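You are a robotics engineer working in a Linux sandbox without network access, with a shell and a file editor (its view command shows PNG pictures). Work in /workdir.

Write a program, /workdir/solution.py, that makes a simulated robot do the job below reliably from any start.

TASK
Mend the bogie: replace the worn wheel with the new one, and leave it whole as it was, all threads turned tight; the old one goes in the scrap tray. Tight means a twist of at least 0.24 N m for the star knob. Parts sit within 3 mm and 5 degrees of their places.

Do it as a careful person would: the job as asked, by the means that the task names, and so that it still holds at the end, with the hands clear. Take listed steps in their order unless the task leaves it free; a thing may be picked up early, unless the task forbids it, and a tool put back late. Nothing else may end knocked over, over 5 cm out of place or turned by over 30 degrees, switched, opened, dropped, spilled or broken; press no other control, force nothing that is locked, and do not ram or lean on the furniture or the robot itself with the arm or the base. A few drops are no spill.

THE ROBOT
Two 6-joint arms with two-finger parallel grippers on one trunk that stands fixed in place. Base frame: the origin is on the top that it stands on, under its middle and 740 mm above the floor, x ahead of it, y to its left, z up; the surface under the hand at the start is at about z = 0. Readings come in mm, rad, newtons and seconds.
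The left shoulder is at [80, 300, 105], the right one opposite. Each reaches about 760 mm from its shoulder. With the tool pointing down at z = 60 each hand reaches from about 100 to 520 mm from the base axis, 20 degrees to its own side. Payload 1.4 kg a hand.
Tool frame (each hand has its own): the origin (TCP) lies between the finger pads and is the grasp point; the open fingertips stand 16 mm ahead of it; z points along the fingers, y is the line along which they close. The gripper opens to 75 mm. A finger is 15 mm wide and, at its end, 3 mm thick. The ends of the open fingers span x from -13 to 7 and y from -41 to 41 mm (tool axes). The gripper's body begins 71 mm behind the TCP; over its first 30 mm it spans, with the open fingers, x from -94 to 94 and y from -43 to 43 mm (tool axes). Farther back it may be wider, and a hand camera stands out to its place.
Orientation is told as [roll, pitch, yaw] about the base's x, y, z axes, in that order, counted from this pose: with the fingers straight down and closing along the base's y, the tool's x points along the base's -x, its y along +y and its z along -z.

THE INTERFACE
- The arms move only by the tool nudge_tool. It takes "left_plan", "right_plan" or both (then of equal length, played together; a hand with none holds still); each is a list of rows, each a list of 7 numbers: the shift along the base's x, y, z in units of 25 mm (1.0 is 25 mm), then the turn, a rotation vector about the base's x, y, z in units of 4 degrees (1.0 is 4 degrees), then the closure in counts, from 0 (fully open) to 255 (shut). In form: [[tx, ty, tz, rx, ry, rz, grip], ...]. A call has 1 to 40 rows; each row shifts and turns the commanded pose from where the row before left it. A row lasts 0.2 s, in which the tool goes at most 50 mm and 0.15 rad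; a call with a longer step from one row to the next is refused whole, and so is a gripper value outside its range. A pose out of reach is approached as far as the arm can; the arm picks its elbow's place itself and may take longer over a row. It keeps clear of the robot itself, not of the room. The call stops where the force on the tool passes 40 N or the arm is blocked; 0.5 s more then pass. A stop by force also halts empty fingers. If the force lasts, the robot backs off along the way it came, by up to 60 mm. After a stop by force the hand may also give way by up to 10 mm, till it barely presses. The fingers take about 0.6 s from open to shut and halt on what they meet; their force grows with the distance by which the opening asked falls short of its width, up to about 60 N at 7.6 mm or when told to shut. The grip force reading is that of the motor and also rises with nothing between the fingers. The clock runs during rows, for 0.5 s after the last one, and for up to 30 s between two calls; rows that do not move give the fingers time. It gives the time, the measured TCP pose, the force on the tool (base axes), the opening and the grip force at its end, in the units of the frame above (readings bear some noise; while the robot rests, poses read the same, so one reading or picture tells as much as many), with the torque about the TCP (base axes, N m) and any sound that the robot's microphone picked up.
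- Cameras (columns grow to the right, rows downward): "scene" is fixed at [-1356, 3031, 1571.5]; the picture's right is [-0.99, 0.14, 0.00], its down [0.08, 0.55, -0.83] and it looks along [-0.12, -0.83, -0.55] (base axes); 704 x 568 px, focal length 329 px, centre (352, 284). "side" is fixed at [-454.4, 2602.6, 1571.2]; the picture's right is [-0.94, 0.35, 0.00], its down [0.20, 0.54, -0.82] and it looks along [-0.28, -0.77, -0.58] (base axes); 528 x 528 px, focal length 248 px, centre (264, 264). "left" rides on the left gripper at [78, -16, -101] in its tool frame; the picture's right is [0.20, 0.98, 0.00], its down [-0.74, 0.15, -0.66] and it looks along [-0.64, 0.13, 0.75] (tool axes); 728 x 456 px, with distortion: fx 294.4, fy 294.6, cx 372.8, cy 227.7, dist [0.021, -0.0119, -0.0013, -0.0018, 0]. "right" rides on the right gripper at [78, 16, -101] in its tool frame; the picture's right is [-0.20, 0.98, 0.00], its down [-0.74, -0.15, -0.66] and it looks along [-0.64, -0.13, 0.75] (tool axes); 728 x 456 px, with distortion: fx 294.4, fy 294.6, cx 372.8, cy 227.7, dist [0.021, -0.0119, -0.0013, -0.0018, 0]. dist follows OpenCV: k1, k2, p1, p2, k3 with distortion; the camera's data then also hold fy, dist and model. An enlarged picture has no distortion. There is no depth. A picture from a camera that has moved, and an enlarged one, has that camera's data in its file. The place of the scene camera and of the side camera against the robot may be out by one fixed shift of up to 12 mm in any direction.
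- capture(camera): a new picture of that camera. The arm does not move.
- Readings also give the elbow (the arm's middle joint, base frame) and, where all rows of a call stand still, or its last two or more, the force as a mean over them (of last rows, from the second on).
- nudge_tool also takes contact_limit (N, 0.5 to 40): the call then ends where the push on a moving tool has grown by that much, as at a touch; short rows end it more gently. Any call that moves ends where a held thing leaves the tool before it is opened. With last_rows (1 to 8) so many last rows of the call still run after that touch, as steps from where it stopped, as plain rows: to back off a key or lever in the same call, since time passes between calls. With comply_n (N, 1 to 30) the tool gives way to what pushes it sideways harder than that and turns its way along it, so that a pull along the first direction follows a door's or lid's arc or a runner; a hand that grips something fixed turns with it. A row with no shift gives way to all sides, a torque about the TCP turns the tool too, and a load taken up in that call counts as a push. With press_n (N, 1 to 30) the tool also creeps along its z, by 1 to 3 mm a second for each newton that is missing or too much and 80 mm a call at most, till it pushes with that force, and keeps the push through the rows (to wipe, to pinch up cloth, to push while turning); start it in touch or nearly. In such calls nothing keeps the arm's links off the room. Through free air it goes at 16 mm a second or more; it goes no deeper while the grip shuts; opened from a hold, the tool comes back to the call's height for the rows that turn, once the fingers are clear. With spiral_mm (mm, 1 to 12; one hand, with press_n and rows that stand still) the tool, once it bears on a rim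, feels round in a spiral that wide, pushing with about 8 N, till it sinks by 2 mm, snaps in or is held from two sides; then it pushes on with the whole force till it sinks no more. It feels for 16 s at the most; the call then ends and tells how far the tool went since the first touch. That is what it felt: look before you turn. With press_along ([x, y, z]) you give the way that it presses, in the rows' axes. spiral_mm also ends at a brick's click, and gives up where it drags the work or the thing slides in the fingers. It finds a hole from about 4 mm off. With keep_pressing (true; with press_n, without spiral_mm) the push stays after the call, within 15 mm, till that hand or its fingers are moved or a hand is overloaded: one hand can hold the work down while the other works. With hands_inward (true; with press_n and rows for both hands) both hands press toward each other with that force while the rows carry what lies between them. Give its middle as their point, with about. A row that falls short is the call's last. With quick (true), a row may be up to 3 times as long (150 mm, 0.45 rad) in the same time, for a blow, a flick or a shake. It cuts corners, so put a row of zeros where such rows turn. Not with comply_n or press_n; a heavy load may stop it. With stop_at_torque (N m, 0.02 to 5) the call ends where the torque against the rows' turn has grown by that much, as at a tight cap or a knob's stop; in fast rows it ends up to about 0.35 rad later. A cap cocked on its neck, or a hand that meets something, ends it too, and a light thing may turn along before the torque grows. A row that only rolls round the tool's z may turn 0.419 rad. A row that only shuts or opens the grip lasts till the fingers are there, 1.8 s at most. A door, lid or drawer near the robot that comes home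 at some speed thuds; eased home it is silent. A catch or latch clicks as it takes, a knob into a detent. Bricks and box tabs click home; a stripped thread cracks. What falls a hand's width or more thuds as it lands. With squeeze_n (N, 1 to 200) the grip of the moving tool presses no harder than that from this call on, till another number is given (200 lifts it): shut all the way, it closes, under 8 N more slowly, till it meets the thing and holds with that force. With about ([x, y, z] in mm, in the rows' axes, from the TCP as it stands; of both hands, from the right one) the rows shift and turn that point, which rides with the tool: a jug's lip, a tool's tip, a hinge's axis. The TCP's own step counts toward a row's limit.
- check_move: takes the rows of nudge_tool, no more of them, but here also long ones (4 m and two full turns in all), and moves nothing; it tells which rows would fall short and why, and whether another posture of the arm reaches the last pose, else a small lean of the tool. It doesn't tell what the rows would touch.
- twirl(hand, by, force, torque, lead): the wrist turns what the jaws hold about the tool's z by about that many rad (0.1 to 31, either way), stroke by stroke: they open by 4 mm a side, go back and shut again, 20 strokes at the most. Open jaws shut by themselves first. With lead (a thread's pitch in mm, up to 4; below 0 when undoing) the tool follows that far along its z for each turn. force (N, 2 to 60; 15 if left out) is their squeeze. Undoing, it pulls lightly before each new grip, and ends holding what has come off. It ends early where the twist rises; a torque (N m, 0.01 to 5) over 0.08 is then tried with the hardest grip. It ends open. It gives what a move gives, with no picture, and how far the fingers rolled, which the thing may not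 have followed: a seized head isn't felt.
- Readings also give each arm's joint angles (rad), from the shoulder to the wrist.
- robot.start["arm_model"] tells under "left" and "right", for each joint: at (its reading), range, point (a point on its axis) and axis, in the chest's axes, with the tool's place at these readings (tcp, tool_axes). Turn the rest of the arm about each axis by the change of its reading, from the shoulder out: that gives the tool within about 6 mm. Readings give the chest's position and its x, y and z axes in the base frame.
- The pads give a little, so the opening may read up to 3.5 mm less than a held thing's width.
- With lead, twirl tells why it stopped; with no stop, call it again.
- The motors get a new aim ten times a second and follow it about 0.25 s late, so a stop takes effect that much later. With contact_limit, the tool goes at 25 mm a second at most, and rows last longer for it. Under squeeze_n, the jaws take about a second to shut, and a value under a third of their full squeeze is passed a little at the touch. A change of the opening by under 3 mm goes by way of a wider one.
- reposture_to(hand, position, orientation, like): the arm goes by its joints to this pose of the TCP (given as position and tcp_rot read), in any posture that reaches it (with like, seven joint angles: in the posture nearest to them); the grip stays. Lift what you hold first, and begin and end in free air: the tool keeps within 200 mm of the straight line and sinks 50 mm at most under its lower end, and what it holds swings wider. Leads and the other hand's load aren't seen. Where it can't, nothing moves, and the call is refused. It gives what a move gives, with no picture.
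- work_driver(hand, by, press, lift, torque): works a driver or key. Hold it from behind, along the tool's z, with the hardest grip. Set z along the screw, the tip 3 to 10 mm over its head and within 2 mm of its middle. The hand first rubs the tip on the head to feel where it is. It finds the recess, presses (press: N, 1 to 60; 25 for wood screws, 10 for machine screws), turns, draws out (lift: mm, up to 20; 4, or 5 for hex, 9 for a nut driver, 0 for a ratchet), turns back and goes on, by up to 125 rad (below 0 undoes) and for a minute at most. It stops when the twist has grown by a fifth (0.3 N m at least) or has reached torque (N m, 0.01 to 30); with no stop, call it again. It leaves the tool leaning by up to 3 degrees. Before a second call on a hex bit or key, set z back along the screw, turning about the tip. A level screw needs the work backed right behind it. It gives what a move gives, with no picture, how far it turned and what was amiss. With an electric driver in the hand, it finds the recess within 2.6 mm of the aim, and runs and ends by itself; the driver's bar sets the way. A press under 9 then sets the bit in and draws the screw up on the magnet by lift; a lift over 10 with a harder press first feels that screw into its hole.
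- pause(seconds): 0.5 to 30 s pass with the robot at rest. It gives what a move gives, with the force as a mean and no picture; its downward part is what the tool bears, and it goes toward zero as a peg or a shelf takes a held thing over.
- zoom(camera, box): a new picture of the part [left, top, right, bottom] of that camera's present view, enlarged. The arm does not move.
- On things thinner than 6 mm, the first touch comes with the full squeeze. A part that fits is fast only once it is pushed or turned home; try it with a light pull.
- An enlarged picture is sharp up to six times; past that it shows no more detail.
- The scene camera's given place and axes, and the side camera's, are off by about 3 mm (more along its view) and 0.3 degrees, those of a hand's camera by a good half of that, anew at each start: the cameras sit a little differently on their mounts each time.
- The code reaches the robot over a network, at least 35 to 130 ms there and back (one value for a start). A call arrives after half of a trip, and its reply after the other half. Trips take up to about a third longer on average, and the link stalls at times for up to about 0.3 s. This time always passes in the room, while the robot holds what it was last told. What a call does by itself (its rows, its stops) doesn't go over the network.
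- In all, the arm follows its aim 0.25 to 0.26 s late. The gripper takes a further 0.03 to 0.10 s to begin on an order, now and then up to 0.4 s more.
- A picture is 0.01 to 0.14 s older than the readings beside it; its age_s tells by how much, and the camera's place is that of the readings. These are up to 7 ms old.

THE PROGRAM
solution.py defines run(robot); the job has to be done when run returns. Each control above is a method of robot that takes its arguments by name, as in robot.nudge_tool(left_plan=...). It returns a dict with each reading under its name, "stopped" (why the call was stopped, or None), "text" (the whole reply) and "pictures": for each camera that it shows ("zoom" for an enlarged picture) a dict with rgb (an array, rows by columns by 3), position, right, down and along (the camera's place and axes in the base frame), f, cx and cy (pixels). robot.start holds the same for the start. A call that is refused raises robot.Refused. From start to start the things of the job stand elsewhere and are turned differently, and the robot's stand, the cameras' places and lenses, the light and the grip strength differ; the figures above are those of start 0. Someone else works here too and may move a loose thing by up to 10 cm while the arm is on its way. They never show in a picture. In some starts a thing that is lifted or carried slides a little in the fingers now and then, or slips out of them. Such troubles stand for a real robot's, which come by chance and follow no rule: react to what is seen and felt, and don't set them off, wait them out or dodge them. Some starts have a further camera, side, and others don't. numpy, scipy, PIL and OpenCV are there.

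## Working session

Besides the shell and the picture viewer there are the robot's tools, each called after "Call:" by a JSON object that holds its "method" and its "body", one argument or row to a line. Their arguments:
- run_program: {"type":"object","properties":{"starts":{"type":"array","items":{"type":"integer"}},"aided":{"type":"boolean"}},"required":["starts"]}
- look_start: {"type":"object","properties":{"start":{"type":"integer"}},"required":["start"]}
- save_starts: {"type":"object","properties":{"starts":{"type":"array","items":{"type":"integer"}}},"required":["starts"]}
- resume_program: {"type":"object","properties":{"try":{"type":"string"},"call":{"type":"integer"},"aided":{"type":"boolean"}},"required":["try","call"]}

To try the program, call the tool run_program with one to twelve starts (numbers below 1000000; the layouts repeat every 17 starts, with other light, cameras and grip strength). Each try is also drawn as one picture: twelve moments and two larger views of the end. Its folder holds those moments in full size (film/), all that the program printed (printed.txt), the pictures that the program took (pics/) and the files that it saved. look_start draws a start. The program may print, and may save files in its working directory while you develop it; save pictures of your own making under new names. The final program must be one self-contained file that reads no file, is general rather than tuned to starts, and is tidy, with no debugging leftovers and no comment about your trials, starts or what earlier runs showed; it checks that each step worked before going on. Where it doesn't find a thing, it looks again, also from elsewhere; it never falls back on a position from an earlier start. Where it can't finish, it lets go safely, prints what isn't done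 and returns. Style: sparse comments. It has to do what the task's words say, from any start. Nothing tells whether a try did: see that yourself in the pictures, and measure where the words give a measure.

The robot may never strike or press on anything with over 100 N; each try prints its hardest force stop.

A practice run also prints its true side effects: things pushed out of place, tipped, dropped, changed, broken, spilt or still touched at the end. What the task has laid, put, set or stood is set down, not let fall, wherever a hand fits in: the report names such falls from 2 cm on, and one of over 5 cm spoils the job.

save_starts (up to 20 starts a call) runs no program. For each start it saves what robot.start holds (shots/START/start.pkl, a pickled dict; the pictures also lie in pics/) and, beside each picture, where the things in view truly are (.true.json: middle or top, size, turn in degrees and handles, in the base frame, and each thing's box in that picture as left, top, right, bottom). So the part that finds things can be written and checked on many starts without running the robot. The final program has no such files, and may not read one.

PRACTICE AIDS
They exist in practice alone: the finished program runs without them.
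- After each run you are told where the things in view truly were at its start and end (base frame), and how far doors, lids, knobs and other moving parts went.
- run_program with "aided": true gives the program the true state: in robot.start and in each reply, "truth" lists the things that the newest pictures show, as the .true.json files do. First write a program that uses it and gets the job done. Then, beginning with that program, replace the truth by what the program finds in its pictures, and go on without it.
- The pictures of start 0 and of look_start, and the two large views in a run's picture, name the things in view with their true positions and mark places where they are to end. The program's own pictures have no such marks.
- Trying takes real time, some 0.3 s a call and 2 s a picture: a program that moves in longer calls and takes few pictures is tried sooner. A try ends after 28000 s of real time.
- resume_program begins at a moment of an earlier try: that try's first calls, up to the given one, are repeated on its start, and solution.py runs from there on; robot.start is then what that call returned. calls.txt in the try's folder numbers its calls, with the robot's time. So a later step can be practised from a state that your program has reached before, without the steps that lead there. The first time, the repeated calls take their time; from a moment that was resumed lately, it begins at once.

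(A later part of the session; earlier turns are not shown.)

```bash
cd /workdir && wc src/*.py dev/*.py
```

```text
    82    217   1623 src/a_base.py
   229   1531  11635 src/b_vision.py
   164   1024   7761 src/c_shapes.py
   219   1281  10779 src/d_arm.py
   547   3191  27923 src/e_job.py
    28    102   1652 dev/common.py
     9     33    628 dev/ed.py
    36    107   2046 dev/fitfing.py
    61    182   3114 dev/fitgeo.py
     8     28    445 dev/fitgeo2.py
    48    165   3042 dev/full.py
    41     96   2598 dev/geo.py
    42    200   2493 dev/harness.py
    38    152   1646 dev/kin.py
     9     50    600 dev/lg.py
    17     51    828 dev/montage.py
     7     36    304 dev/mv.py
     4     25    244 dev/sh.py
    10     41    483 dev/show.py
    15     50    653 dev/t1.py
     7     46    564 dev/t10.py
    27     76   1371 dev/t11.py
     7     33    413 dev/t12.py
    23    102   1520 dev/t13.py
    18     65   1051 dev/t14.py
    16     45    897 dev/t15.py
    12     23    463 dev/t2.py
    19     41    873 dev/t3.py
    10     23    302 dev/t4.py
    32     85   1894 dev/t5.py
    20     49    933 dev/t6.py
    16     30    651 dev/t7.py
    15     52    777 dev/t8.py
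    30     74   1539 dev/t9.py
    39     86   1881 dev/x1.py
    21     37    933 dev/x2.py
    24     42    887 dev/x3.py
    36     90   1707 dev/x4.py
    16     60    670 dev/x5.py
    24     73   1289 dev/xlib.py
    26     80   1687 dev/y0.py
    25     73   1622 dev/y1.py
    23     65   1354 dev/y2.py
    12     30    652 dev/y3.py
    22     80   1664 dev/y4.py
     6     17    495 dev/y5.py
    17     59   1092 dev/y6.py
    23     87   1489 dev/y7.py
    22     61   1361 dev/z1.py
    23     56   1335 dev/z2.py
    25     77   1688 dev/z3.py
    22     80   1119 dev/z4.py
  2272  10459 116670 total
```

```bash
cd /workdir && cat src/a_base.py src/d_arm.py
```

```text
"""Replace the worn wheel of the shuttle bogie."""
import cv2
import numpy as np
from scipy.spatial import ConvexHull
from scipy.spatial.transform import Rotation

UP = np.array([0.0, 0.0, 1.0])
FINGERS_DOWN = np.diag([-1.0, 1.0, -1.0])


class Failed(Exception):
    """A step that could not be done."""


def rot(vector):
    return Rotation.from_rotvec(vector).as_matrix()


def unrot(matrix):
    return Rotation.from_matrix(matrix).as_rotvec()


def pose(position=(0, 0, 0), axes=None):
    T = np.eye(4)
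    T[:3, 3] = position
    if axes is not None:
        T[:3, :3] = axes
    return T


def flat(x, y, z=0.0, yaw=0.0):
    return pose((x, y, z), rot(UP * yaw))


def fingers_down(xy, z, yaw):
    return pose((*xy, z), rot(UP * yaw) @ FINGERS_DOWN)


def inv(T):
    return pose(-T[:3, :3].T @ T[:3, 3], T[:3, :3].T)


def apply(T, points):
    return np.asarray(points, float) @ T[:3, :3].T + T[:3, 3]


def shifted(T, shift, turn=(0, 0, 0)):
    return pose(T[:3, 3] + shift, rot(turn) @ T[:3, :3])


def raised(T, by):
    return shifted(T, UP * by)


def between(A, B):
    """The shift and turn that lead from pose A to pose B."""
    return np.r_[B[:3, 3] - A[:3, 3], unrot(B[:3, :3] @ A[:3, :3].T)]


def yaw_of(T):
    return np.arctan2(-T[0, 1], T[1, 1])


def tilt_of(T):
    return np.arccos(np.clip(T[2, 2], -1, 1))


def wrap(angle, period=2 * np.pi):
    return (angle + period / 2) % period - period / 2


def norm(v):
    return np.linalg.norm(v, axis=-1)


def unit(v):
    return v / (norm(v)[..., None] + 1e-12)


def doubt(*spreads):
    return np.diag(np.square(np.array(spreads, float)))


# ---------------------------------------------------------------- the arms

JOINTS = [0, 1, 3, 4, 5, 6]
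# How far friction lets each joint trail its aim, in rad.
LAG = np.array([7, 13, 15, 15, 13, 15]) / 1000
CAMERA_MOUNTS = {"left": pose((77.7, -16.0, -100.4), rot((-0.5996, -0.4882, 1.3041))),
                 "right": pose((77.7, 16.0, -100.4), rot((-0.5151, -0.6325, 1.6901)))}
WIDE_OPEN = 75.0
PADS = np.array([0.0, 0.0, 10.0])


class Arm:
    """One arm. It takes and gives true poses: its readings, corrected by what its camera has seen."""

    def __init__(self, robot, side):
        self.robot, self.side = robot, side
        model = {key: np.array(value) for key, value in robot.start["arm_model"][side].items()}
        chest = pose(robot.start["chest position"], np.array(robot.start["chest axes"]).T)
        self.rest, self.limits = model["at"][JOINTS], model["range"][JOINTS].T + [[0.04], [-0.04]]
        self.limits[0, 2], self.limits[1, 3] = 0.55, self.limits[1, 3] - 0.03
        self.points = apply(chest, model["point"][JOINTS])
        self.axes = unit(model["axis"][JOINTS] @ chest[:3, :3].T)
        self.home = chest @ pose(model["tcp"], rot(unrot(model["tool_axes"].T)))
        self.mount, self.opening = CAMERA_MOUNTS[side], WIDE_OPEN
        self.calibrated, self.held, self.hold = False, None, np.eye(4)
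        # A Kalman filter's state: the joints' offsets, their backlash, and the shift of the shoulder.
        self.flaws = np.zeros(15)
        self.doubt = doubt(0.05, 0.02, 0.02, 0.05, 0.03, 0.05, *[0.003] * 6, 20, 20, 8)
        self.residue, self.heading, self.lag = np.zeros(6), np.zeros(6), LAG
        self.note(robot.start)
        self.aim = self.q.copy()

    def forward(self, q):
        """The tool's pose at these joint angles, and its Jacobian."""
        T, axes, points = np.eye(4), np.zeros((6, 3)), np.zeros((6, 3))
        for i, R in enumerate(rot(self.axes * (q - self.rest)[:, None])):
            axes[i], points[i] = T[:3, :3] @ self.axes[i], apply(T, self.points[i])
            T = T @ pose(self.points[i] - R @ self.points[i], R)
        T = T @ self.home
        return T, np.vstack([np.cross(axes, T[:3, 3] - points).T, axes.T])

    def truly(self, q):
        T, J = self.forward(q + self.flaws[:6] + self.flaws[6:12] * self.heading)
        return shifted(T, self.flaws[12:] + self.residue[:3], self.residue[3:]), J

    @property
    def tool(self):
        return self.truly(self.q)[0]

    def uncertainty(self):
        """How the flaws move the tool, and the covariance of its pose."""
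        J = self.truly(self.q)[1]
        H = np.hstack([J, J * self.heading, np.eye(6, 3)])
        return H, H @ self.doubt @ H.T + doubt(0.9, 0.9, 0.9, 0.005, 0.005, 0.005)

    def correct(self, tool, covariance):
        """Learns from the pose at which a picture shows the tool to be."""
        self.residue = np.zeros(6)
        H, expected = self.uncertainty()
        gain = self.doubt @ H.T @ np.linalg.inv(expected)
        self.flaws = self.flaws + gain @ between(self.tool, tool)
        self.doubt = self.doubt - gain @ (expected - covariance) @ gain.T + doubt(*[3e-4] * 6, *[0] * 6, *[0.1] * 3)
        self.residue = between(self.tool, tool)

    def solve(self, target, q, model=None):
        """Joint angles for a pose, and how far they fall short of it."""
        weights = np.array([1, 1, 1, 200, 200, 200])
        for _ in range(20):
            T, J = (model or self.truly)(q)
            miss, J = between(T, target) * weights, J * weights[:, None]
            if norm(miss) < 0.05:
                break
            step = np.linalg.solve(J.T @ J + 25 * np.eye(6), J.T @ miss)
            q = q + step * min(1, 0.5 / np.abs(step).max())
            q = q if model else np.clip(q, *self.limits)
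        return q, norm(miss)

    @property
    def base(self):
        """The pose of the robot's base frame."""
        R = rot(self.axes[0] * self.flaws[0])
        return pose(self.flaws[12:] + self.points[0] - R @ self.points[0], R)

    @property
    def shoulder(self):
        return apply(self.base, self.points[0])[:2]

    def bearing(self, point):
        x, y = np.asarray(point)[:2] - self.shoulder
        return np.arctan2(y, x)

    def leaned(self, target, angle):
        """The pose with the fingers tipped away from the shoulder, about their pads."""
        bearing = self.bearing(target[:3, 3])
        R = rot(angle * np.array([np.sin(bearing), -np.cos(bearing), 0])) @ target[:3, :3]
        return pose(apply(target, PADS) - R @ PADS, R)

    def posture(self, target, lean=0.0):
        """Joint angles that reach a pose, leaning no more than the reach demands, or None."""
        bearing = self.bearing(target[:3, 3])
        seed = self.rest.copy()
        seed[[0, 5]] = self.axes[0, 2] * bearing, np.clip(wrap(yaw_of(target) - bearing), -1.9, 1.9)
        best, low, high = None, 0.0, lean
        for attempt in range(9):
            angle = (low, high)[attempt] if attempt < 2 else (low + high) / 2
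            q, miss = self.solve(self.leaned(target, angle), seed)
            if miss < 0.3:
                best, high, seed = q, angle, q
            else:
                low = angle
            if high - low < 0.004:
                break
        return best

    def note(self, reply):
        def read(name):
            return np.array(reply[f"{self.side}_{name}"], float)

        reading = pose(read("position"), Rotation.from_euler("xyz", read("tcp_rot")).as_matrix() @ FINGERS_DOWN)
        self.q = self.solve(reading, read("joint angles")[JOINTS], self.forward)[0]
        self.width, self.force, self.torque = float(read("width")), read("ft_force"), read("ft_torque")

    def send(self, aims, **options):
        """Plays joint aims as rows. Tells whether all of them ran."""
        rows, last = [], self.forward(self.aim)[0]
        closure = round(255 * (1 - self.opening / WIDE_OPEN))
        for q in aims:
            T = self.forward(q)[0]
            step, last = between(last, T), T
            parts = int(max(norm(step[:3]) / 48, norm(step[3:]) / (0.44 if options.get("quick") else 0.145))) + 1
            rows += [(np.r_[step[:3] / 25, np.degrees(step[3:]) / 4] / parts).round(5).tolist() + [closure]] * parts
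        self.aim = aims[-1].copy()
        for first in range(0, len(rows), 40):
            reply = self.robot.nudge_tool(**{f"{self.side}_plan": rows[first:first + 40]}, **options)
            self.note(reply)
            if reply["stopped"] or "out of reach" in reply["text"] or "would meet" in reply["text"]:
                self.aim = self.q.copy()
                return False
        return True

    def follow(self, path, opening=None, touching=False, **options):
        """Sets the fingers, then goes through joint angles, each aim ahead by what friction and backlash take."""
        aims, lead, heading, last = [], np.zeros(6), self.heading, self.q
        if opening is not None:
            aims, self.opening = [self.aim], opening
        for q in path:
            lead = np.clip(lead + (q - last) / 0.002, -1, 1)
            heading, last = np.where(np.abs(lead) > 0.9, lead, heading), q
            goal = q + self.flaws[6:12] * (self.heading - heading)
            aims.append(goal + lead * self.lag)
        before = self.q
        done = self.send(aims, **options)
        play = np.clip(self.heading + (self.q - before) / np.maximum(-self.flaws[6:12], 0.001), -1, 1)
        self.heading = heading if len(path) > 1 else play
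        if self.held:
            self.held.pose = self.tool @ self.hold
        if done and path and not touching:
            miss = (np.abs(lead) > 0.9) * np.clip(self.q - goal, -LAG, LAG)
            self.aim = np.clip(self.aim + 0.2 * miss, self.q - 3 * LAG, self.q + 3 * LAG)
            self.lag = np.clip(self.lag - 0.2 * miss * lead, 0.3 * LAG, 2 * LAG)
        return done

    def route(self, targets, stride=35.0, swing=0.13):
        """Joint angles along straight ways through poses, in steps of stride mm or swing rad, easing in."""
        path = [self.q]
        for target in targets:
            start, goal = path[-1], self.posture(target, lean=0.4)
            if goal is None:
                raise Failed("a place is out of the arm's reach")
            here, there = (self.truly(q)[0][:3, 3] for q in (start, goal))
            count = int(max(norm(there - here) / stride, np.abs(goal - start).max() / swing)) + 1
            for share in np.arange(1, count) / count:
                q = start + share * (goal - start)
                straight, miss = self.solve(pose(here + share * (there - here), self.truly(q)[0][:3, :3]), q)
                path.append(straight if miss < 10 else q)
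            path.append(goal)
        return path[1:-1] + [0.25 * path[-2] + 0.75 * path[-1], path[-1]]

    def move(self, *targets, stride=35.0, **options):
        return self.follow(self.route(targets, stride, 0.36 if options.get("quick") else 0.13), **options)

    def by_wrist(self, point, x, y, yaw):
        """The change of the wrist's joints, which stick least, that shifts a point of the tool and turns about it."""
        tool, J = self.truly(self.q)
        J = J[:, 3:]
        J[:3] += np.cross(J[3:].T, tool[:3, :3] @ point).T
        return np.r_[0, 0, 0, np.linalg.solve(J[[0, 1, 5]], (x, y, yaw))]

    def dipped(self, point, by):
        """Joint angles that lower a point of the tool by the shoulder alone, so that no other joint slips."""
        tool, J = self.truly(self.q)
        rate = J[2, 1] + np.cross(J[3:, 1], tool[:3, :3] @ point)[2]
        return self.q - np.eye(6)[1] * by / rate

    def settle(self, target, sideways=1.5, height=4.0, point=PADS):
        """Works off what friction has left of the way. Tells whether the point is within the tolerances."""
        target = self.truly(self.route([target])[-1])[0] if self.posture(target) is None else target
        for _ in range(8):
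            miss, turn = apply(target, point) - apply(self.tool, point), between(self.tool, target)[3:]
            if abs(miss[2]) > height or norm(miss[:2]) > 4 or norm(turn[:2]) > 0.035:
                self.move(target)
            elif norm(miss[:2]) > sideways or abs(turn[2]) > sideways / 60:
                self.follow([self.q + self.by_wrist(point, *miss[:2], turn[2])])
            else:
                return True
        return False

    def picture(self, box=None):
        if box is None:
            view = View(self.robot.capture(camera=self.side)["pictures"][self.side])
        else:
            view = View(self.robot.zoom(camera=self.side, box=box)["pictures"]["zoom"])
        view.camera = self.tool @ self.mount
        return view

    def hand(self):
        return Body(hand_shape(self.width), self.tool)
```

```bash
cd /workdir && sed -n 1,420p src/e_job.py
```

```text
# ---------------------------------------------------------------- the job

NEAR_FINGERS, FINGERTIPS = [130, 0, 610, 300], [250, 130, 490, 280]
PITCH, THREAD = 1.25, 7.5
TIGHT = 0.55  # N m as read, which leaves room for the wrist's friction over the 0.24 N m asked


class Part(Body):
    """A loose thing. The fingers take it where it is `across` wide, with the TCP `grip` over its foot."""

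    def __init__(self, name, solids, seat=None, across=0.0, grip=0.0):
        super().__init__(solids, seat)
        self.name, self.seat, self.across, self.grip = name, seat, across, grip
        self.points = np.vstack([s.edges[::4, :3] for s in solids] + [s.corners.mean(0) * (1, 1, 0) for s in solids])
        self.size = np.ptp(self.points, axis=0)
        self.round, self.lean = across > 0.8 * self.size[0], 0.0

    def on_stud(self):
        return (self.seat is not None and norm(self.xy - self.seat[:2, 3]) < 4
                and self.pose[2, 3] < STUD_TOP and tilt_of(self.pose) < 0.2)

    def over_seat(self):
        return self.pose[2, 3] - self.seat[2, 3]


class Job:
    def __init__(self, robot):
        self.arms = [Arm(robot, "left"), Arm(robot, "right")]
        self.fixed, self.parts = [], []
        self.trunk = Body(robot_shape(), np.eye(4))
        self.cells = np.mgrid[-100:800:10, -700:700:10, 0:1].reshape(3, -1).T.astype(float)
        self.bare = np.zeros(len(self.cells), bool)

    def things(self, but=None):
        return self.fixed + [part for part in self.parts if part is not but and part.pose is not None]

    # ------------------------------------------------------------ seeing

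    def look(self, arm, box=None):
        """Takes a picture, and corrects the arm by where the bogie's frame is in it."""
        arm.residue = np.zeros(6)
        view, origin = arm.picture(box), pose(arm.tool[:3, 3])
        anchors = [body for body in self.things() if body in self.fixed or not arm.calibrated and body.on_stud()]
        if anchors:
            bogie, others = joined(anchors, origin), [body for body in self.things() if body not in anchors]
            reaches = (12, 6, 4, 2.5) if arm.calibrated else (30, 20, 12, 6, 3)
            if track(view, bogie, others + [arm.hand()], arm.uncertainty()[1], reaches) > 0.5:
                arm.correct(origin @ inv(bogie.pose) @ arm.tool, bogie.spread)
                view.camera, view.anchored = arm.tool @ arm.mount, True
        if arm.held:
            arm.held.pose = arm.tool @ arm.hold
        if arm.calibrated:
            pixels = view.project(self.cells)
            seen = view.shows(pixels)
            seen[seen] = cast(self.things() + [arm.hand(), self.trunk], view.camera[:3, 3], view.rays(pixels[seen]))[3] < 0
            self.bare[seen] = view.chance(pixels[seen], MAT) > 0.5
        return view

    def confirm(self, arm, view, part, spread):
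        """Moves a part to where the picture shows it, if that is near where it is thought to be."""
        body, score = best_fit(view, [Body(part.solids, part.pose)], self.things(part) + [arm.hand()],
                               spread, (24, 12, 6, 4, 2.5))
        if score > 0.35:
            part.pose = body.pose
        return score > 0.35

    def landed(self, part, place, way):
        """Where a part comes to rest on the table or on another thing, coming along a way from above."""
        points, things = apply(place, part.points), self.things(part)
        shifts = [way * (z - points[:, 2].min()) / way[2] for z in range(80, -1, -4)]
        free = [clearance(points + shift, things) > -2 for shift in shifts[1:]]
        return shifted(place, shifts[(free + [False]).index(False)])

    def find(self, arm, view, part):
        """Looks for a part all over a picture."""
        others = self.things(part) + [arm.hand(), self.trunk]
        places = [] if part.seat is None or part.pose is None else [
            part.pose, part.seat @ flat(0, 0, THREAD * (part in self.knobs), yaw_of(part.pose) - yaw_of(part.seat))]
        last_yaw = 0.0 if part.pose is None else yaw_of(part.pose)
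        for middle, yaw in footprints(view, part.solids[0].colour, 0.6 * part.size[2],
                                      (0.5 * part.size[0], 2.4 * part.size[0]), others):
            place = flat(*middle, 0, last_yaw + wrap(yaw - last_yaw, np.pi))
            higher = self.landed(part, place, np.r_[middle, 0.6 * part.size[2]] - view.camera[:3, 3])
            places += [place, higher] if higher[2, 3] > 6 else [place]
        body, score = best_fit(view, [Body(part.solids, place) for place in places], others,
                               doubt(20, 20, 3, 0.02, 0.02, 0.4), (20, 12, 6, 4, 2.5))
        if score > 0.45:
            part.pose = body.pose
        return score > 0.45

    def outward(self, arm, bearing, reach, z, spin=0.0):
        return fingers_down(arm.shoulder + reach * np.array([np.cos(bearing), np.sin(bearing)]), z, bearing + spin)

    def lookouts(self, arm):
        """Poses near the shoulder from which the hand's camera sees the table."""
        bearings = np.array([-0.2, -1.0, -1.6, 0.6]) * np.sign(arm.shoulder[1])
        return ([arm.leaned(self.outward(arm, b, 194, 230), 0.4) for b in bearings]
                + [self.outward(arm, b, 160, 150) for b in bearings[[3, 0, 1, 2]]])

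    def over_bogie(self, arm):
        middle = self.fixed[0].xy
        reach = min(norm(middle - arm.shoulder) - 10, 340)
        return [self.outward(arm, arm.bearing(middle) - 0.12 * spin, reach, 130, spin) for spin in (0, 1.2, -1.2)]

    def retire(self, arm):
        self.travel(arm, self.outward(arm, 0.5 * np.sign(arm.shoulder[1]), 170, 145))

    def ready(self, arm):
        """Gets the other arm out of the way, and calibrates this one if it is new to the work."""
        for other in self.arms:
            if other is not arm and other.calibrated and abs(other.tool[1, 3]) < abs(other.shoulder[1]):
                self.retire(other)
        if arm.calibrated:
            return
        if arm is not self.arm:
            self.unfold(arm)
        sightings = 0
        for target in self.over_bogie(arm):
            self.travel(arm, target)
            sightings += self.look(arm).anchored
        arm.calibrated = True
        if not sightings:
            raise Failed(f"the {arm.side} hand doesn't see the bogie")

    def unfold(self, arm):
        """Draws the hand in from its start, and learns from the fingertips how its camera sits."""
        arm.move(self.outward(arm, 0, 180, 155))
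        for bearing in (0.6, -1.2, 0):
            arm.move(self.outward(arm, bearing * np.sign(arm.shoulder[1]), 170, 155))
            view, hand = arm.picture(FINGERTIPS), arm.hand()
            if track(view, hand, [], doubt(1.6, 1.6, 1.6, 0.003, 0.003, 0.003), (24, 16, 8, 4, 2.5)) > 0.55:
                arm.mount = inv(hand.pose) @ view.camera
                return

    def find_bogie(self):
        arm = self.arm
        self.unfold(arm)
        for target in self.lookouts(arm):
            arm.move(target)
            body, score, side = find_bogie(arm.picture(), arm.hand())
            if score > 0.45:
                break
        else:
            raise Failed("the bogie isn't to be seen")
        # The readings err mostly by a turn about the TCP, so the bogie is levelled about that point.
        level = shifted(arm.tool, (0, 0, 0), np.cross(body.pose[:3, 2], UP)) @ inv(arm.tool) @ body.pose
        B = flat(*level[:2, 3], 0, yaw_of(level))
        arm.correct(B @ inv(body.pose) @ arm.tool, doubt(4, 4, 4, 0.015, 0.015, 0.015))
        self.fixed = [Body(frame_shape(), B), Body(wheel_shape(ORANGE), B @ flat(-side * STUD_X, 0, WHEEL_SEAT))]
        axle = B @ flat(side * STUD_X, 0, WHEEL_SEAT)
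        self.worn = Part("worn wheel", wheel_shape(BROWN), axle, 52, 26)
        self.new = Part("new wheel", wheel_shape(ORANGE), axle, 52, 26)
        self.guard = Part("guard", guard_shape(), B @ flat(0, 0, GUARD_SEAT), 32, 31)
        self.knobs = [Part(name, knob_shape(), B @ flat(s * STUD_X, 0, KNOB_SEAT), 34, 22)
                      for name, s in (("right knob", 1), ("left knob", -1))]
        self.tray = Part("scrap tray", tray_shape())
        self.new.pose = None
        self.parts = [self.worn, self.new, self.guard, self.tray] + self.knobs
        self.ready(arm)
        self.trunk.pose = arm.base

    def search(self, *parts):
        """Looks for parts from where the hand is, then from all round, then with the other hand."""
        missing = list(parts)
        for arm in self.arms:
            self.ready(arm)
            for target in [None] + self.lookouts(arm) + self.over_bogie(arm):
                if target is not None:
                    self.travel(arm, target)
                view = self.look(arm)
                missing = [part for part in missing if not self.find(arm, view, part)]
                if not missing:
                    return
        raise Failed(f"the {missing[0].name} isn't to be found")

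    def check_hold(self, arm):
        if abs(arm.width - arm.held.across) > 6:
            part, arm.held = arm.held, None
            part.pose = self.landed(part, part.pose, -UP)
            raise Failed(f"the {part.name} isn't in the fingers")

    def inspect_hold(self, arm):
        """Measures how the part lies in the fingers."""
        self.check_hold(arm)
        if not self.confirm(arm, self.look(arm, NEAR_FINGERS), arm.held, doubt(4, 4, 4, 0.08, 0.08, 0.2)):
            raise Failed(f"the {arm.held.name} isn't seen in the fingers")
        arm.hold = inv(arm.tool) @ arm.held.pose

    # ------------------------------------------------------------ moving things

    def headroom(self, arm, tool, floor):
        """How much higher than at this pose the hand and its load pass over all things."""
        points, things, rise = apply(tool, hand_points(arm.width)), self.things(arm.held), 0
        if arm.held:
            points = np.vstack([points, apply(tool @ arm.hold, arm.held.points)])
        while points[:, 2].min() + rise < floor or clearance(points + UP * rise, things) < 9:
            rise += 3
        return rise

    def travel(self, arm, target):
        """Takes the hand to a pose, rising over the things on the way."""
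        poses = [arm.tool] + [arm.truly(q)[0] for q in arm.route([target], 20, 0.25)]
        heights = np.array([T[2, 3] for T in poses])
        needed = heights + [self.headroom(arm, T, 30) for T in poses]
        lifted = np.pad(np.where(needed > heights, needed, 0), 1)
        needed = np.max([heights, lifted[:-2], lifted[1:-1], lifted[2:]], axis=0)
        needed = np.minimum(np.maximum.accumulate(needed), np.maximum.accumulate(needed[::-1])[::-1])
        arrived = arm.move(*map(raised, poses, needed - heights), target, quick=arm.held is None)
        if arm.held:
            self.check_hold(arm)
        if not arrived:
            raise Failed("the arm was stopped on its way")

    def easiest(self, arm, choices, part):
        """Of (cost, pose) choices for the tool, the cheapest that is in reach and keeps the hand clear."""
        points, things = hand_points(part.across + 14), self.things(part) + [self.trunk]
        gaps = [clearance(apply(T, points), things) for _, T in choices]
        costs = [cost + 8 * max(0, 14 - gap) for (cost, _), gap in zip(choices, gaps)]
        for i in np.argsort(costs):
            if gaps[i] > 0 and arm.posture(choices[i][1], lean=0.04) is not None:
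                return choices[i][1]
        return None

    def grasp(self, arm, part, leans=(0, 0.1)):
        """The best pose from which an arm can take a part, or None."""
        bearing = arm.bearing(part.xy)
        if part.round:
            yaws = [(10 * abs(spin), bearing + spin) for spin in np.linspace(-1.8, 1.8, 13)]
        else:
            yaws = [(0, yaw_of(part.pose) + np.pi / 2), (60, yaw_of(part.pose) - np.pi / 2)]
        upright = [(cost, fingers_down(part.xy, part.pose[2, 3] + part.grip, yaw) @ pose((2, 0, 0))) for cost, yaw in yaws]
        return self.easiest(arm, [(cost * (1 + 20 * lean) + 300 * lean, arm.leaned(T, lean))
                                  for cost, T in upright for lean in leans], part)

    def lean_for(self, arm, part, place):
        """How far the fingers must lean to bring a part to a place."""
        for lean in np.arange(0, 1, 0.1):
            spins = (0, 1.6) if lean == 0 else (0,)
            poses = [fingers_down(place[:2], place[2] + part.grip, arm.bearing(place) + spin) for spin in spins]
            if any(arm.posture(arm.leaned(T, lean)) is not None for T in poses):
                return lean
        raise Failed(f"the place for the {part.name} is out of reach")

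    def approach(self, arm, part):
        """Brings the open hand just over a part, following it if it has been moved."""
        for _ in range(5):
            grasp, before = self.grasp(arm, part, (0, 0.1, 0.2, 0.3)), part.pose
            if grasp is None:
                raise Failed(f"the {part.name} can't be taken where it lies")
            self.travel(arm, raised(grasp, 30))
            if not self.confirm(arm, self.look(arm, NEAR_FINGERS), part, doubt(8, 8, 2, 0.02, 0.02, 0.3)):
                self.search(part)
            elif norm(between(before, part.pose)[:3]) < 12:
                return
        raise Failed(f"the {part.name} isn't where it was seen")

    def reach_down(self, arm, part, grasp, *way, **options):
        """Brings the open fingers down on both sides of a part."""
        arm.move(*way, raised(grasp, 10), grasp, opening=part.across + 14, **options)
        if norm(between(grasp, arm.tool)[:3]) > 9 or not arm.settle(grasp, 2.5, 3.8):
            raise Failed(f"the fingers don't get round the {part.name}")

    def pick(self, arm, part, lean=0.0):
        self.approach(arm, part)
        grasp = self.grasp(arm, part, lean + np.array([0, 0.1, 0.2, 0.3]))
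        if grasp is None:
            raise Failed(f"the {part.name} can't be taken where it lies")
        self.reach_down(arm, part, grasp, raised(grasp, 25))
        arm.follow([arm.q], opening=0)
        self.lift(arm, part)

    def lift(self, arm, part):
        """Lifts what the fingers have shut on clear of the table or its stud."""
        arm.held, arm.hold = part, inv(arm.tool) @ part.pose
        self.check_hold(arm)
        rise = max(self.headroom(arm, arm.tool, 14), (STUD_TOP + 11 - part.pose[2, 3]) * part.on_stud())
        arm.move(raised(arm.tool, rise), stride=8)
        self.inspect_hold(arm)

    def release(self, arm):
        """Opens, rises, and tells whether the part is seen to have stayed."""
        part, arm.held = arm.held, None
        arm.move(raised(arm.tool, max(30, STUD_TOP + 28 - arm.tool[2, 3] if part.on_stud() else 0)),
                 stride=15, opening=part.across + 14)
        return self.confirm(arm, self.look(arm, NEAR_FINGERS), part, doubt(4, 4, 3, 0.03, 0.03, 0.2))

    def set_down(self, arm, target):
        part, place = arm.held, target @ arm.hold
        self.travel(arm, raised(target, 14))
        self.inspect_hold(arm)
        target = shifted(target, place[:3, 3] - (target @ arm.hold)[:3, 3])
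        arm.move(raised(target, -3), stride=5, touching=True)
        if not self.release(arm):
            raise Failed(f"the {part.name} isn't where it was set down")

    def free_spot(self, arm, near, room=32):
        """A pose that sets the held part on bare mat near a point, with room around it and in the working arm's reach."""
        part, choices = arm.held, []
        things = self.things(part) + [self.trunk]
        spots = self.cells[self.bare & (apply(inv(self.fixed[0].pose), self.cells)[:, 1] < -40)]
        for one in (arm, self.arm):
            spots = spots[np.abs(norm(spots[:, :2] - one.shoulder) - 270) < 115]
        for spot in spots[np.argsort(norm(spots[:, :2] - near))]:
            swing = wrap(arm.bearing(spot) - yaw_of(arm.tool))
            for turn in [swing, swing - 0.9, swing + 0.9] if part.round else [0, swing]:
                place = flat(*spot, yaw_of(part.pose) + turn)
                under = np.all(np.abs(apply(inv(place), self.cells)) < part.size / 2 + 10, axis=1)
                if self.bare[under].all() and clearance(apply(place, part.points), things) > room:
                    choices.append((norm(spot[:2] - near) + 15 * abs(turn - swing * part.round), place @ inv(arm.hold)))
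            if len(choices) > 200:
                break
        target = self.easiest(arm, choices, part)
        if target is None:
            raise Failed(f"there is no room to set the {part.name} down")
        return target

    # ------------------------------------------------------------ the knobs' threads

    def on_knob(self, knob, spin, lift=0.0):
        xy = knob.seat[:2, 3]
        upright = fingers_down(xy, knob.pose[2, 3] + knob.grip + lift, self.arm.bearing(xy)) @ pose((2, 0, 0))
        return flat(*xy, 0, spin) @ flat(*-xy) @ self.arm.leaned(upright, knob.lean)

    def spin(self, knob):
        return wrap(yaw_of(self.arm.tool) - self.arm.bearing(knob.xy))

    def stroke(self, knob):
        """Picks the lean at which the hand can swing round a knob, and gives the ends of that swing."""
        spins = np.linspace(-2.3, 2.3, 93)
        for knob.lean in np.arange(0, 0.4, 0.04):
            reached = np.array([self.arm.posture(self.on_knob(knob, spin, 25)) is not None for spin in spins])
            if reached[np.abs(spins) < 1.2].all():
                return spins[reached][0] + 0.02, spins[reached][-1] - 0.02
        raise Failed(f"the {knob.name} is out of reach")

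    def regrip(self, knob, spin):
        """Opens, swings back over the knob and comes down on it again."""
        way = [self.on_knob(knob, s, 20) for s in (self.spin(knob), spin, spin, spin)]
        self.reach_down(self.arm, knob, self.on_knob(knob, spin), *way, quick=True)

    def turn(self, knob, spin, lean_on=0.0, pull=0.0, **options):
        """Shuts on the knob and turns it along its thread, aiming lean_on mm too low, and pull mm up at the end."""
        arm, start = self.arm, self.spin(knob)
        spins = np.linspace(start, spin, int(abs(spin - start) / 0.33) + 2)[1:]
        way = [self.on_knob(knob, s, (s - start) * PITCH / (2 * np.pi) - lean_on) for s in spins]
        done = arm.move(*way, raised(way[-1], pull), opening=0 if arm.opening else None, touching=True, **options)
        if abs(arm.width - knob.across) > 6:
            raise Failed(f"the fingers have lost the {knob.name}")
        turned = self.spin(knob) - start
        rise = np.clip(turned * PITCH / (2 * np.pi), -knob.over_seat(), THREAD - knob.over_seat())
        knob.pose = knob.pose @ flat(0, 0, rise, turned)
        return done

    def gauge(self, knob):
        """Measures from above how high a knob stands on its stud."""
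        self.travel(self.arm, self.on_knob(knob, np.clip(self.spin(knob), -1.2, 1.2), 25))
        if not self.confirm(self.arm, self.look(self.arm, NEAR_FINGERS), knob, doubt(1, 1, 4, 0.02, 0.02, 0.5)):
            raise Failed(f"the {knob.name} isn't seen on its stud")
        knob.pose = flat(*knob.seat[:2, 3], max(knob.pose[2, 3], KNOB_SEAT), yaw_of(knob.pose))

    def unscrew(self, knob):
        first, last = self.stroke(knob)
        self.gauge(knob)
        for _ in range(20):
            self.regrip(knob, first)
            before = self.arm.tool[2, 3]
            self.turn(knob, last, pull=11, quick=True)
            rise = self.arm.tool[2, 3] - before
            if rise > 5.5:
                knob.pose = raised(knob.pose, rise - 1)
                return self.lift(self.arm, knob)
        raise Failed(f"the {knob.name} doesn't come off")

    def tighten(self, knob):
        arm = self.arm
        self.fit(knob)
        last, first = self.stroke(knob)
        self.gauge(knob)
        for _ in range(20):
            self.regrip(knob, first)
            if self.turn(knob, last, lean_on=1.5, quick=bool(knob.over_seat() > 1.2), stop_at_torque=0.25):
                continue
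            while arm.torque[2] < TIGHT and self.spin(knob) > last + 0.2:
                arm.send([arm.aim + arm.posture(self.on_knob(knob, self.spin(knob) - 0.1), 0.4)
                          - arm.posture(self.on_knob(knob, self.spin(knob)), 0.4)])
            if arm.torque[2] >= TIGHT:
                arm.follow([arm.q])
                arm.move(raised(arm.tool, 25), opening=knob.across + 14)
                self.gauge(knob)
                if knob.over_seat() > 2:
                    raise Failed(f"the {knob.name} binds before it is home")
                return
        raise Failed(f"the {knob.name} doesn't come tight")

    # ------------------------------------------------------------ the steps

    def take(self, part, lean=0.0):
        """Gets a part into the working hand; the other one first brings it over if it lies too far."""
        arm, helper = self.arms
        if arm.held is part:
            return
        if part in self.knobs and part.on_stud():
            return self.unscrew(part)
        reaches = [norm(part.xy - one.shoulder) for one in self.arms]
        if not helper.held and not part.on_stud() and reaches[0] > max(420, reaches[1]):
            self.ready(helper)
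            self.pick(helper, part)
        if helper.held:
            self.set_down(helper, self.free_spot(helper, part.xy, 45))
        self.ready(arm)
        self.pick(arm, part, lean)

    def lay_aside(self, part):
        if self.arm.held is part or clearance(apply(part.pose, part.points), self.fixed) < 5 or part.pose[2, 3] > 10:
            self.take(part)
            self.set_down(self.arm, self.free_spot(self.arm, part.xy))

    def in_tray(self, part):
```

```bash
cd /workdir && sed -n 420,900p src/e_job.py
```

```text
    def in_tray(self, part):
        x, y, z = apply(inv(self.tray.pose) @ part.pose, part.points.mean(0))
        return max(abs(x), abs(y)) < 50 and z < 35

    def scrap(self, part):
        arm, tray = self.arm, self.tray
        if self.in_tray(part) and not arm.held:
            return
        self.take(part, self.lean_for(arm, part, np.r_[tray.xy + 20 * unit(arm.shoulder - tray.xy), 10]))
        for _ in range(4):
            swing, before = arm.bearing(tray.xy) - yaw_of(arm.tool), tray.pose
            target = self.easiest(arm, [(np.hypot(x, y) + 15 * abs(spin),
                                         flat(*apply(tray.pose, (x, y, 4)), yaw_of(part.pose) + swing + spin) @ inv(arm.hold))
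                                        for x in (-26, -13, 0, 13, 26) for y in (-26, -13, 0, 13, 26)
                                        for spin in np.linspace(-1.6, 1.6, 9)], part)
            if target is None:
                raise Failed("the scrap tray is out of reach")
            self.travel(arm, raised(target, 45))
            if not self.confirm(arm, self.look(arm), tray, doubt(12, 12, 3, 0.01, 0.01, 0.1)):
                self.search(tray)
            elif norm(between(before, tray.pose)[:3]) < 5:
                self.set_down(arm, target)
                break
        if arm.held or not self.in_tray(part):
            raise Failed(f"the {part.name} isn't in the tray")

    def line_up(self, part, rim, tolerance):
        """Trims the hand till a picture shows that a dip of the shoulder will bring the part to this pose."""
        arm, seen = self.arm, False
        for _ in range(25):
            point = arm.hold[:3, 3]
            height = part.pose[2, 3] - rim[2, 3]
            miss = between(arm.truly(arm.dipped(point, height))[0] @ arm.hold, rim)[[0, 1, 5]] * (1, 1, not part.round)
            size = max(norm(miss[:2]), abs(miss[2]) * 70)
            if size > 4 or not 1 < height < 8.5:
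                arm.move(shifted(arm.tool, (*miss[:2], 4.5 - height), UP * miss[2]))
            elif size > tolerance + 0.15 * seen:
                arm.follow([arm.q + arm.by_wrist(point, *miss)])
            elif seen:
                return
            else:
                self.inspect_hold(arm)
            seen = size <= tolerance and 1 < height < 8.5

    def ease_over(self, part, rim, tolerance):
        """Gets the held part's hole past the end of a stud or axle, trying again a little aside where it sits up."""
        arm = self.arm
        arm.move(raised(rim, 4.5) @ inv(arm.hold), stride=6)
        self.inspect_hold(arm)
        for k in range(10):
            aside = 0.45 * np.sqrt(k) * np.array([np.cos(2.4 * k), np.sin(2.4 * k)])
            self.line_up(part, rim @ flat(*aside, 0, 0.005 * np.sin(1.3 * k)), tolerance)
            hover = arm.q
            arm.follow([arm.dipped(arm.hold[:3, 3], part.pose[2, 3] - rim[2, 3] + 7.5)], touching=True)
            self.check_hold(arm)
            if part.pose[2, 3] < rim[2, 3] - 3:
                return
            arm.follow([hover])
        raise Failed(f"the {part.name} doesn't go over its stud")

    def fit(self, part):
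        """Slides a part down over its stud or studs."""
        arm = self.arm
        depth = THREAD if part in self.knobs else 0.0
        if not arm.held and part.on_stud() and part.over_seat() < depth + 2.5:
            return
        self.take(part)
        rim = raised(part.seat, STUD_TOP - part.seat[2, 3])
        if part.round:
            start = yaw_of(part.pose) - yaw_of(rim) + arm.bearing(rim[:3, 3]) - yaw_of(arm.tool)
            turns = [(10 * abs(spin - 0.3), start + spin) for spin in np.linspace(-2, 2, 21)]
        else:
            turns = [(0, 0), (60, np.pi)]
        choices = [(cost + 400 * lean, arm.leaned(rim @ flat(0, 0, 11, turn) @ inv(arm.hold), lean))
                   for cost, turn in turns for lean in (0, 0.05, 0.1)]
        target = self.easiest(arm, choices, part)
        if target is None:
            raise Failed(f"the {part.name} can't be brought over its place")
        rim = flat(*rim[:3, 3], yaw_of(target @ arm.hold))
        self.travel(arm, target)
        self.ease_over(part, rim, 0.9 if part is self.new else 0.4)
        if part is self.new:
            self.ease_over(part, raised(rim, GUARD_SEAT - STUD_TOP), 0.4)
        arm.move(raised(rim, part.seat[2, 3] + depth - 3 - STUD_TOP) @ inv(arm.hold), stride=5, touching=True)
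        self.check_hold(arm)
        if part.over_seat() > depth + 4:
            raise Failed(f"the {part.name} doesn't go all the way down")
        if not (self.release(arm) and part.on_stud() and part.over_seat() < depth + 2.5):
            raise Failed(f"the {part.name} doesn't sit in its place")

    def back_off(self, arm):
        """Gets the hand clear after a mishap, keeping what it holds."""
        if arm.held:
            self.lift(arm, arm.held)
        elif arm.tool[2, 3] < 115:
            arm.move(raised(arm.tool, 115 - arm.tool[2, 3]), stride=15, opening=min(WIDE_OPEN, max(arm.width + 14, 48)))

    def attempt(self, step, part):
        trouble = None
        for _ in range(6):
            try:
                if trouble:
                    for arm in self.arms:
                        self.back_off(arm)
                    if not any(arm.held for arm in self.arms):
                        self.search(part)
                return step(part)
            except Failed as error:
                trouble = error
                if "to be found" in str(error):
                    break
                print(f"trouble: {error}")
        raise trouble

    def steps(self):
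        return ([(self.lay_aside, part, f"take off the {part.name}") for part in self.knobs + [self.guard]]
                + [(self.scrap, self.worn, "put the worn wheel in the scrap tray")]
                + [(self.fit, part, f"fit the {part.name}") for part in (self.new, self.guard)]
                + [(self.tighten, knob, f"screw the {knob.name} tight") for knob in self.knobs])


def run(robot):
    job = Job(robot)
    job.find_bogie()
    job.search(job.new, job.tray)
    for step, part, _ in job.steps():
        job.attempt(step, part)
    job.retire(job.arm)
```

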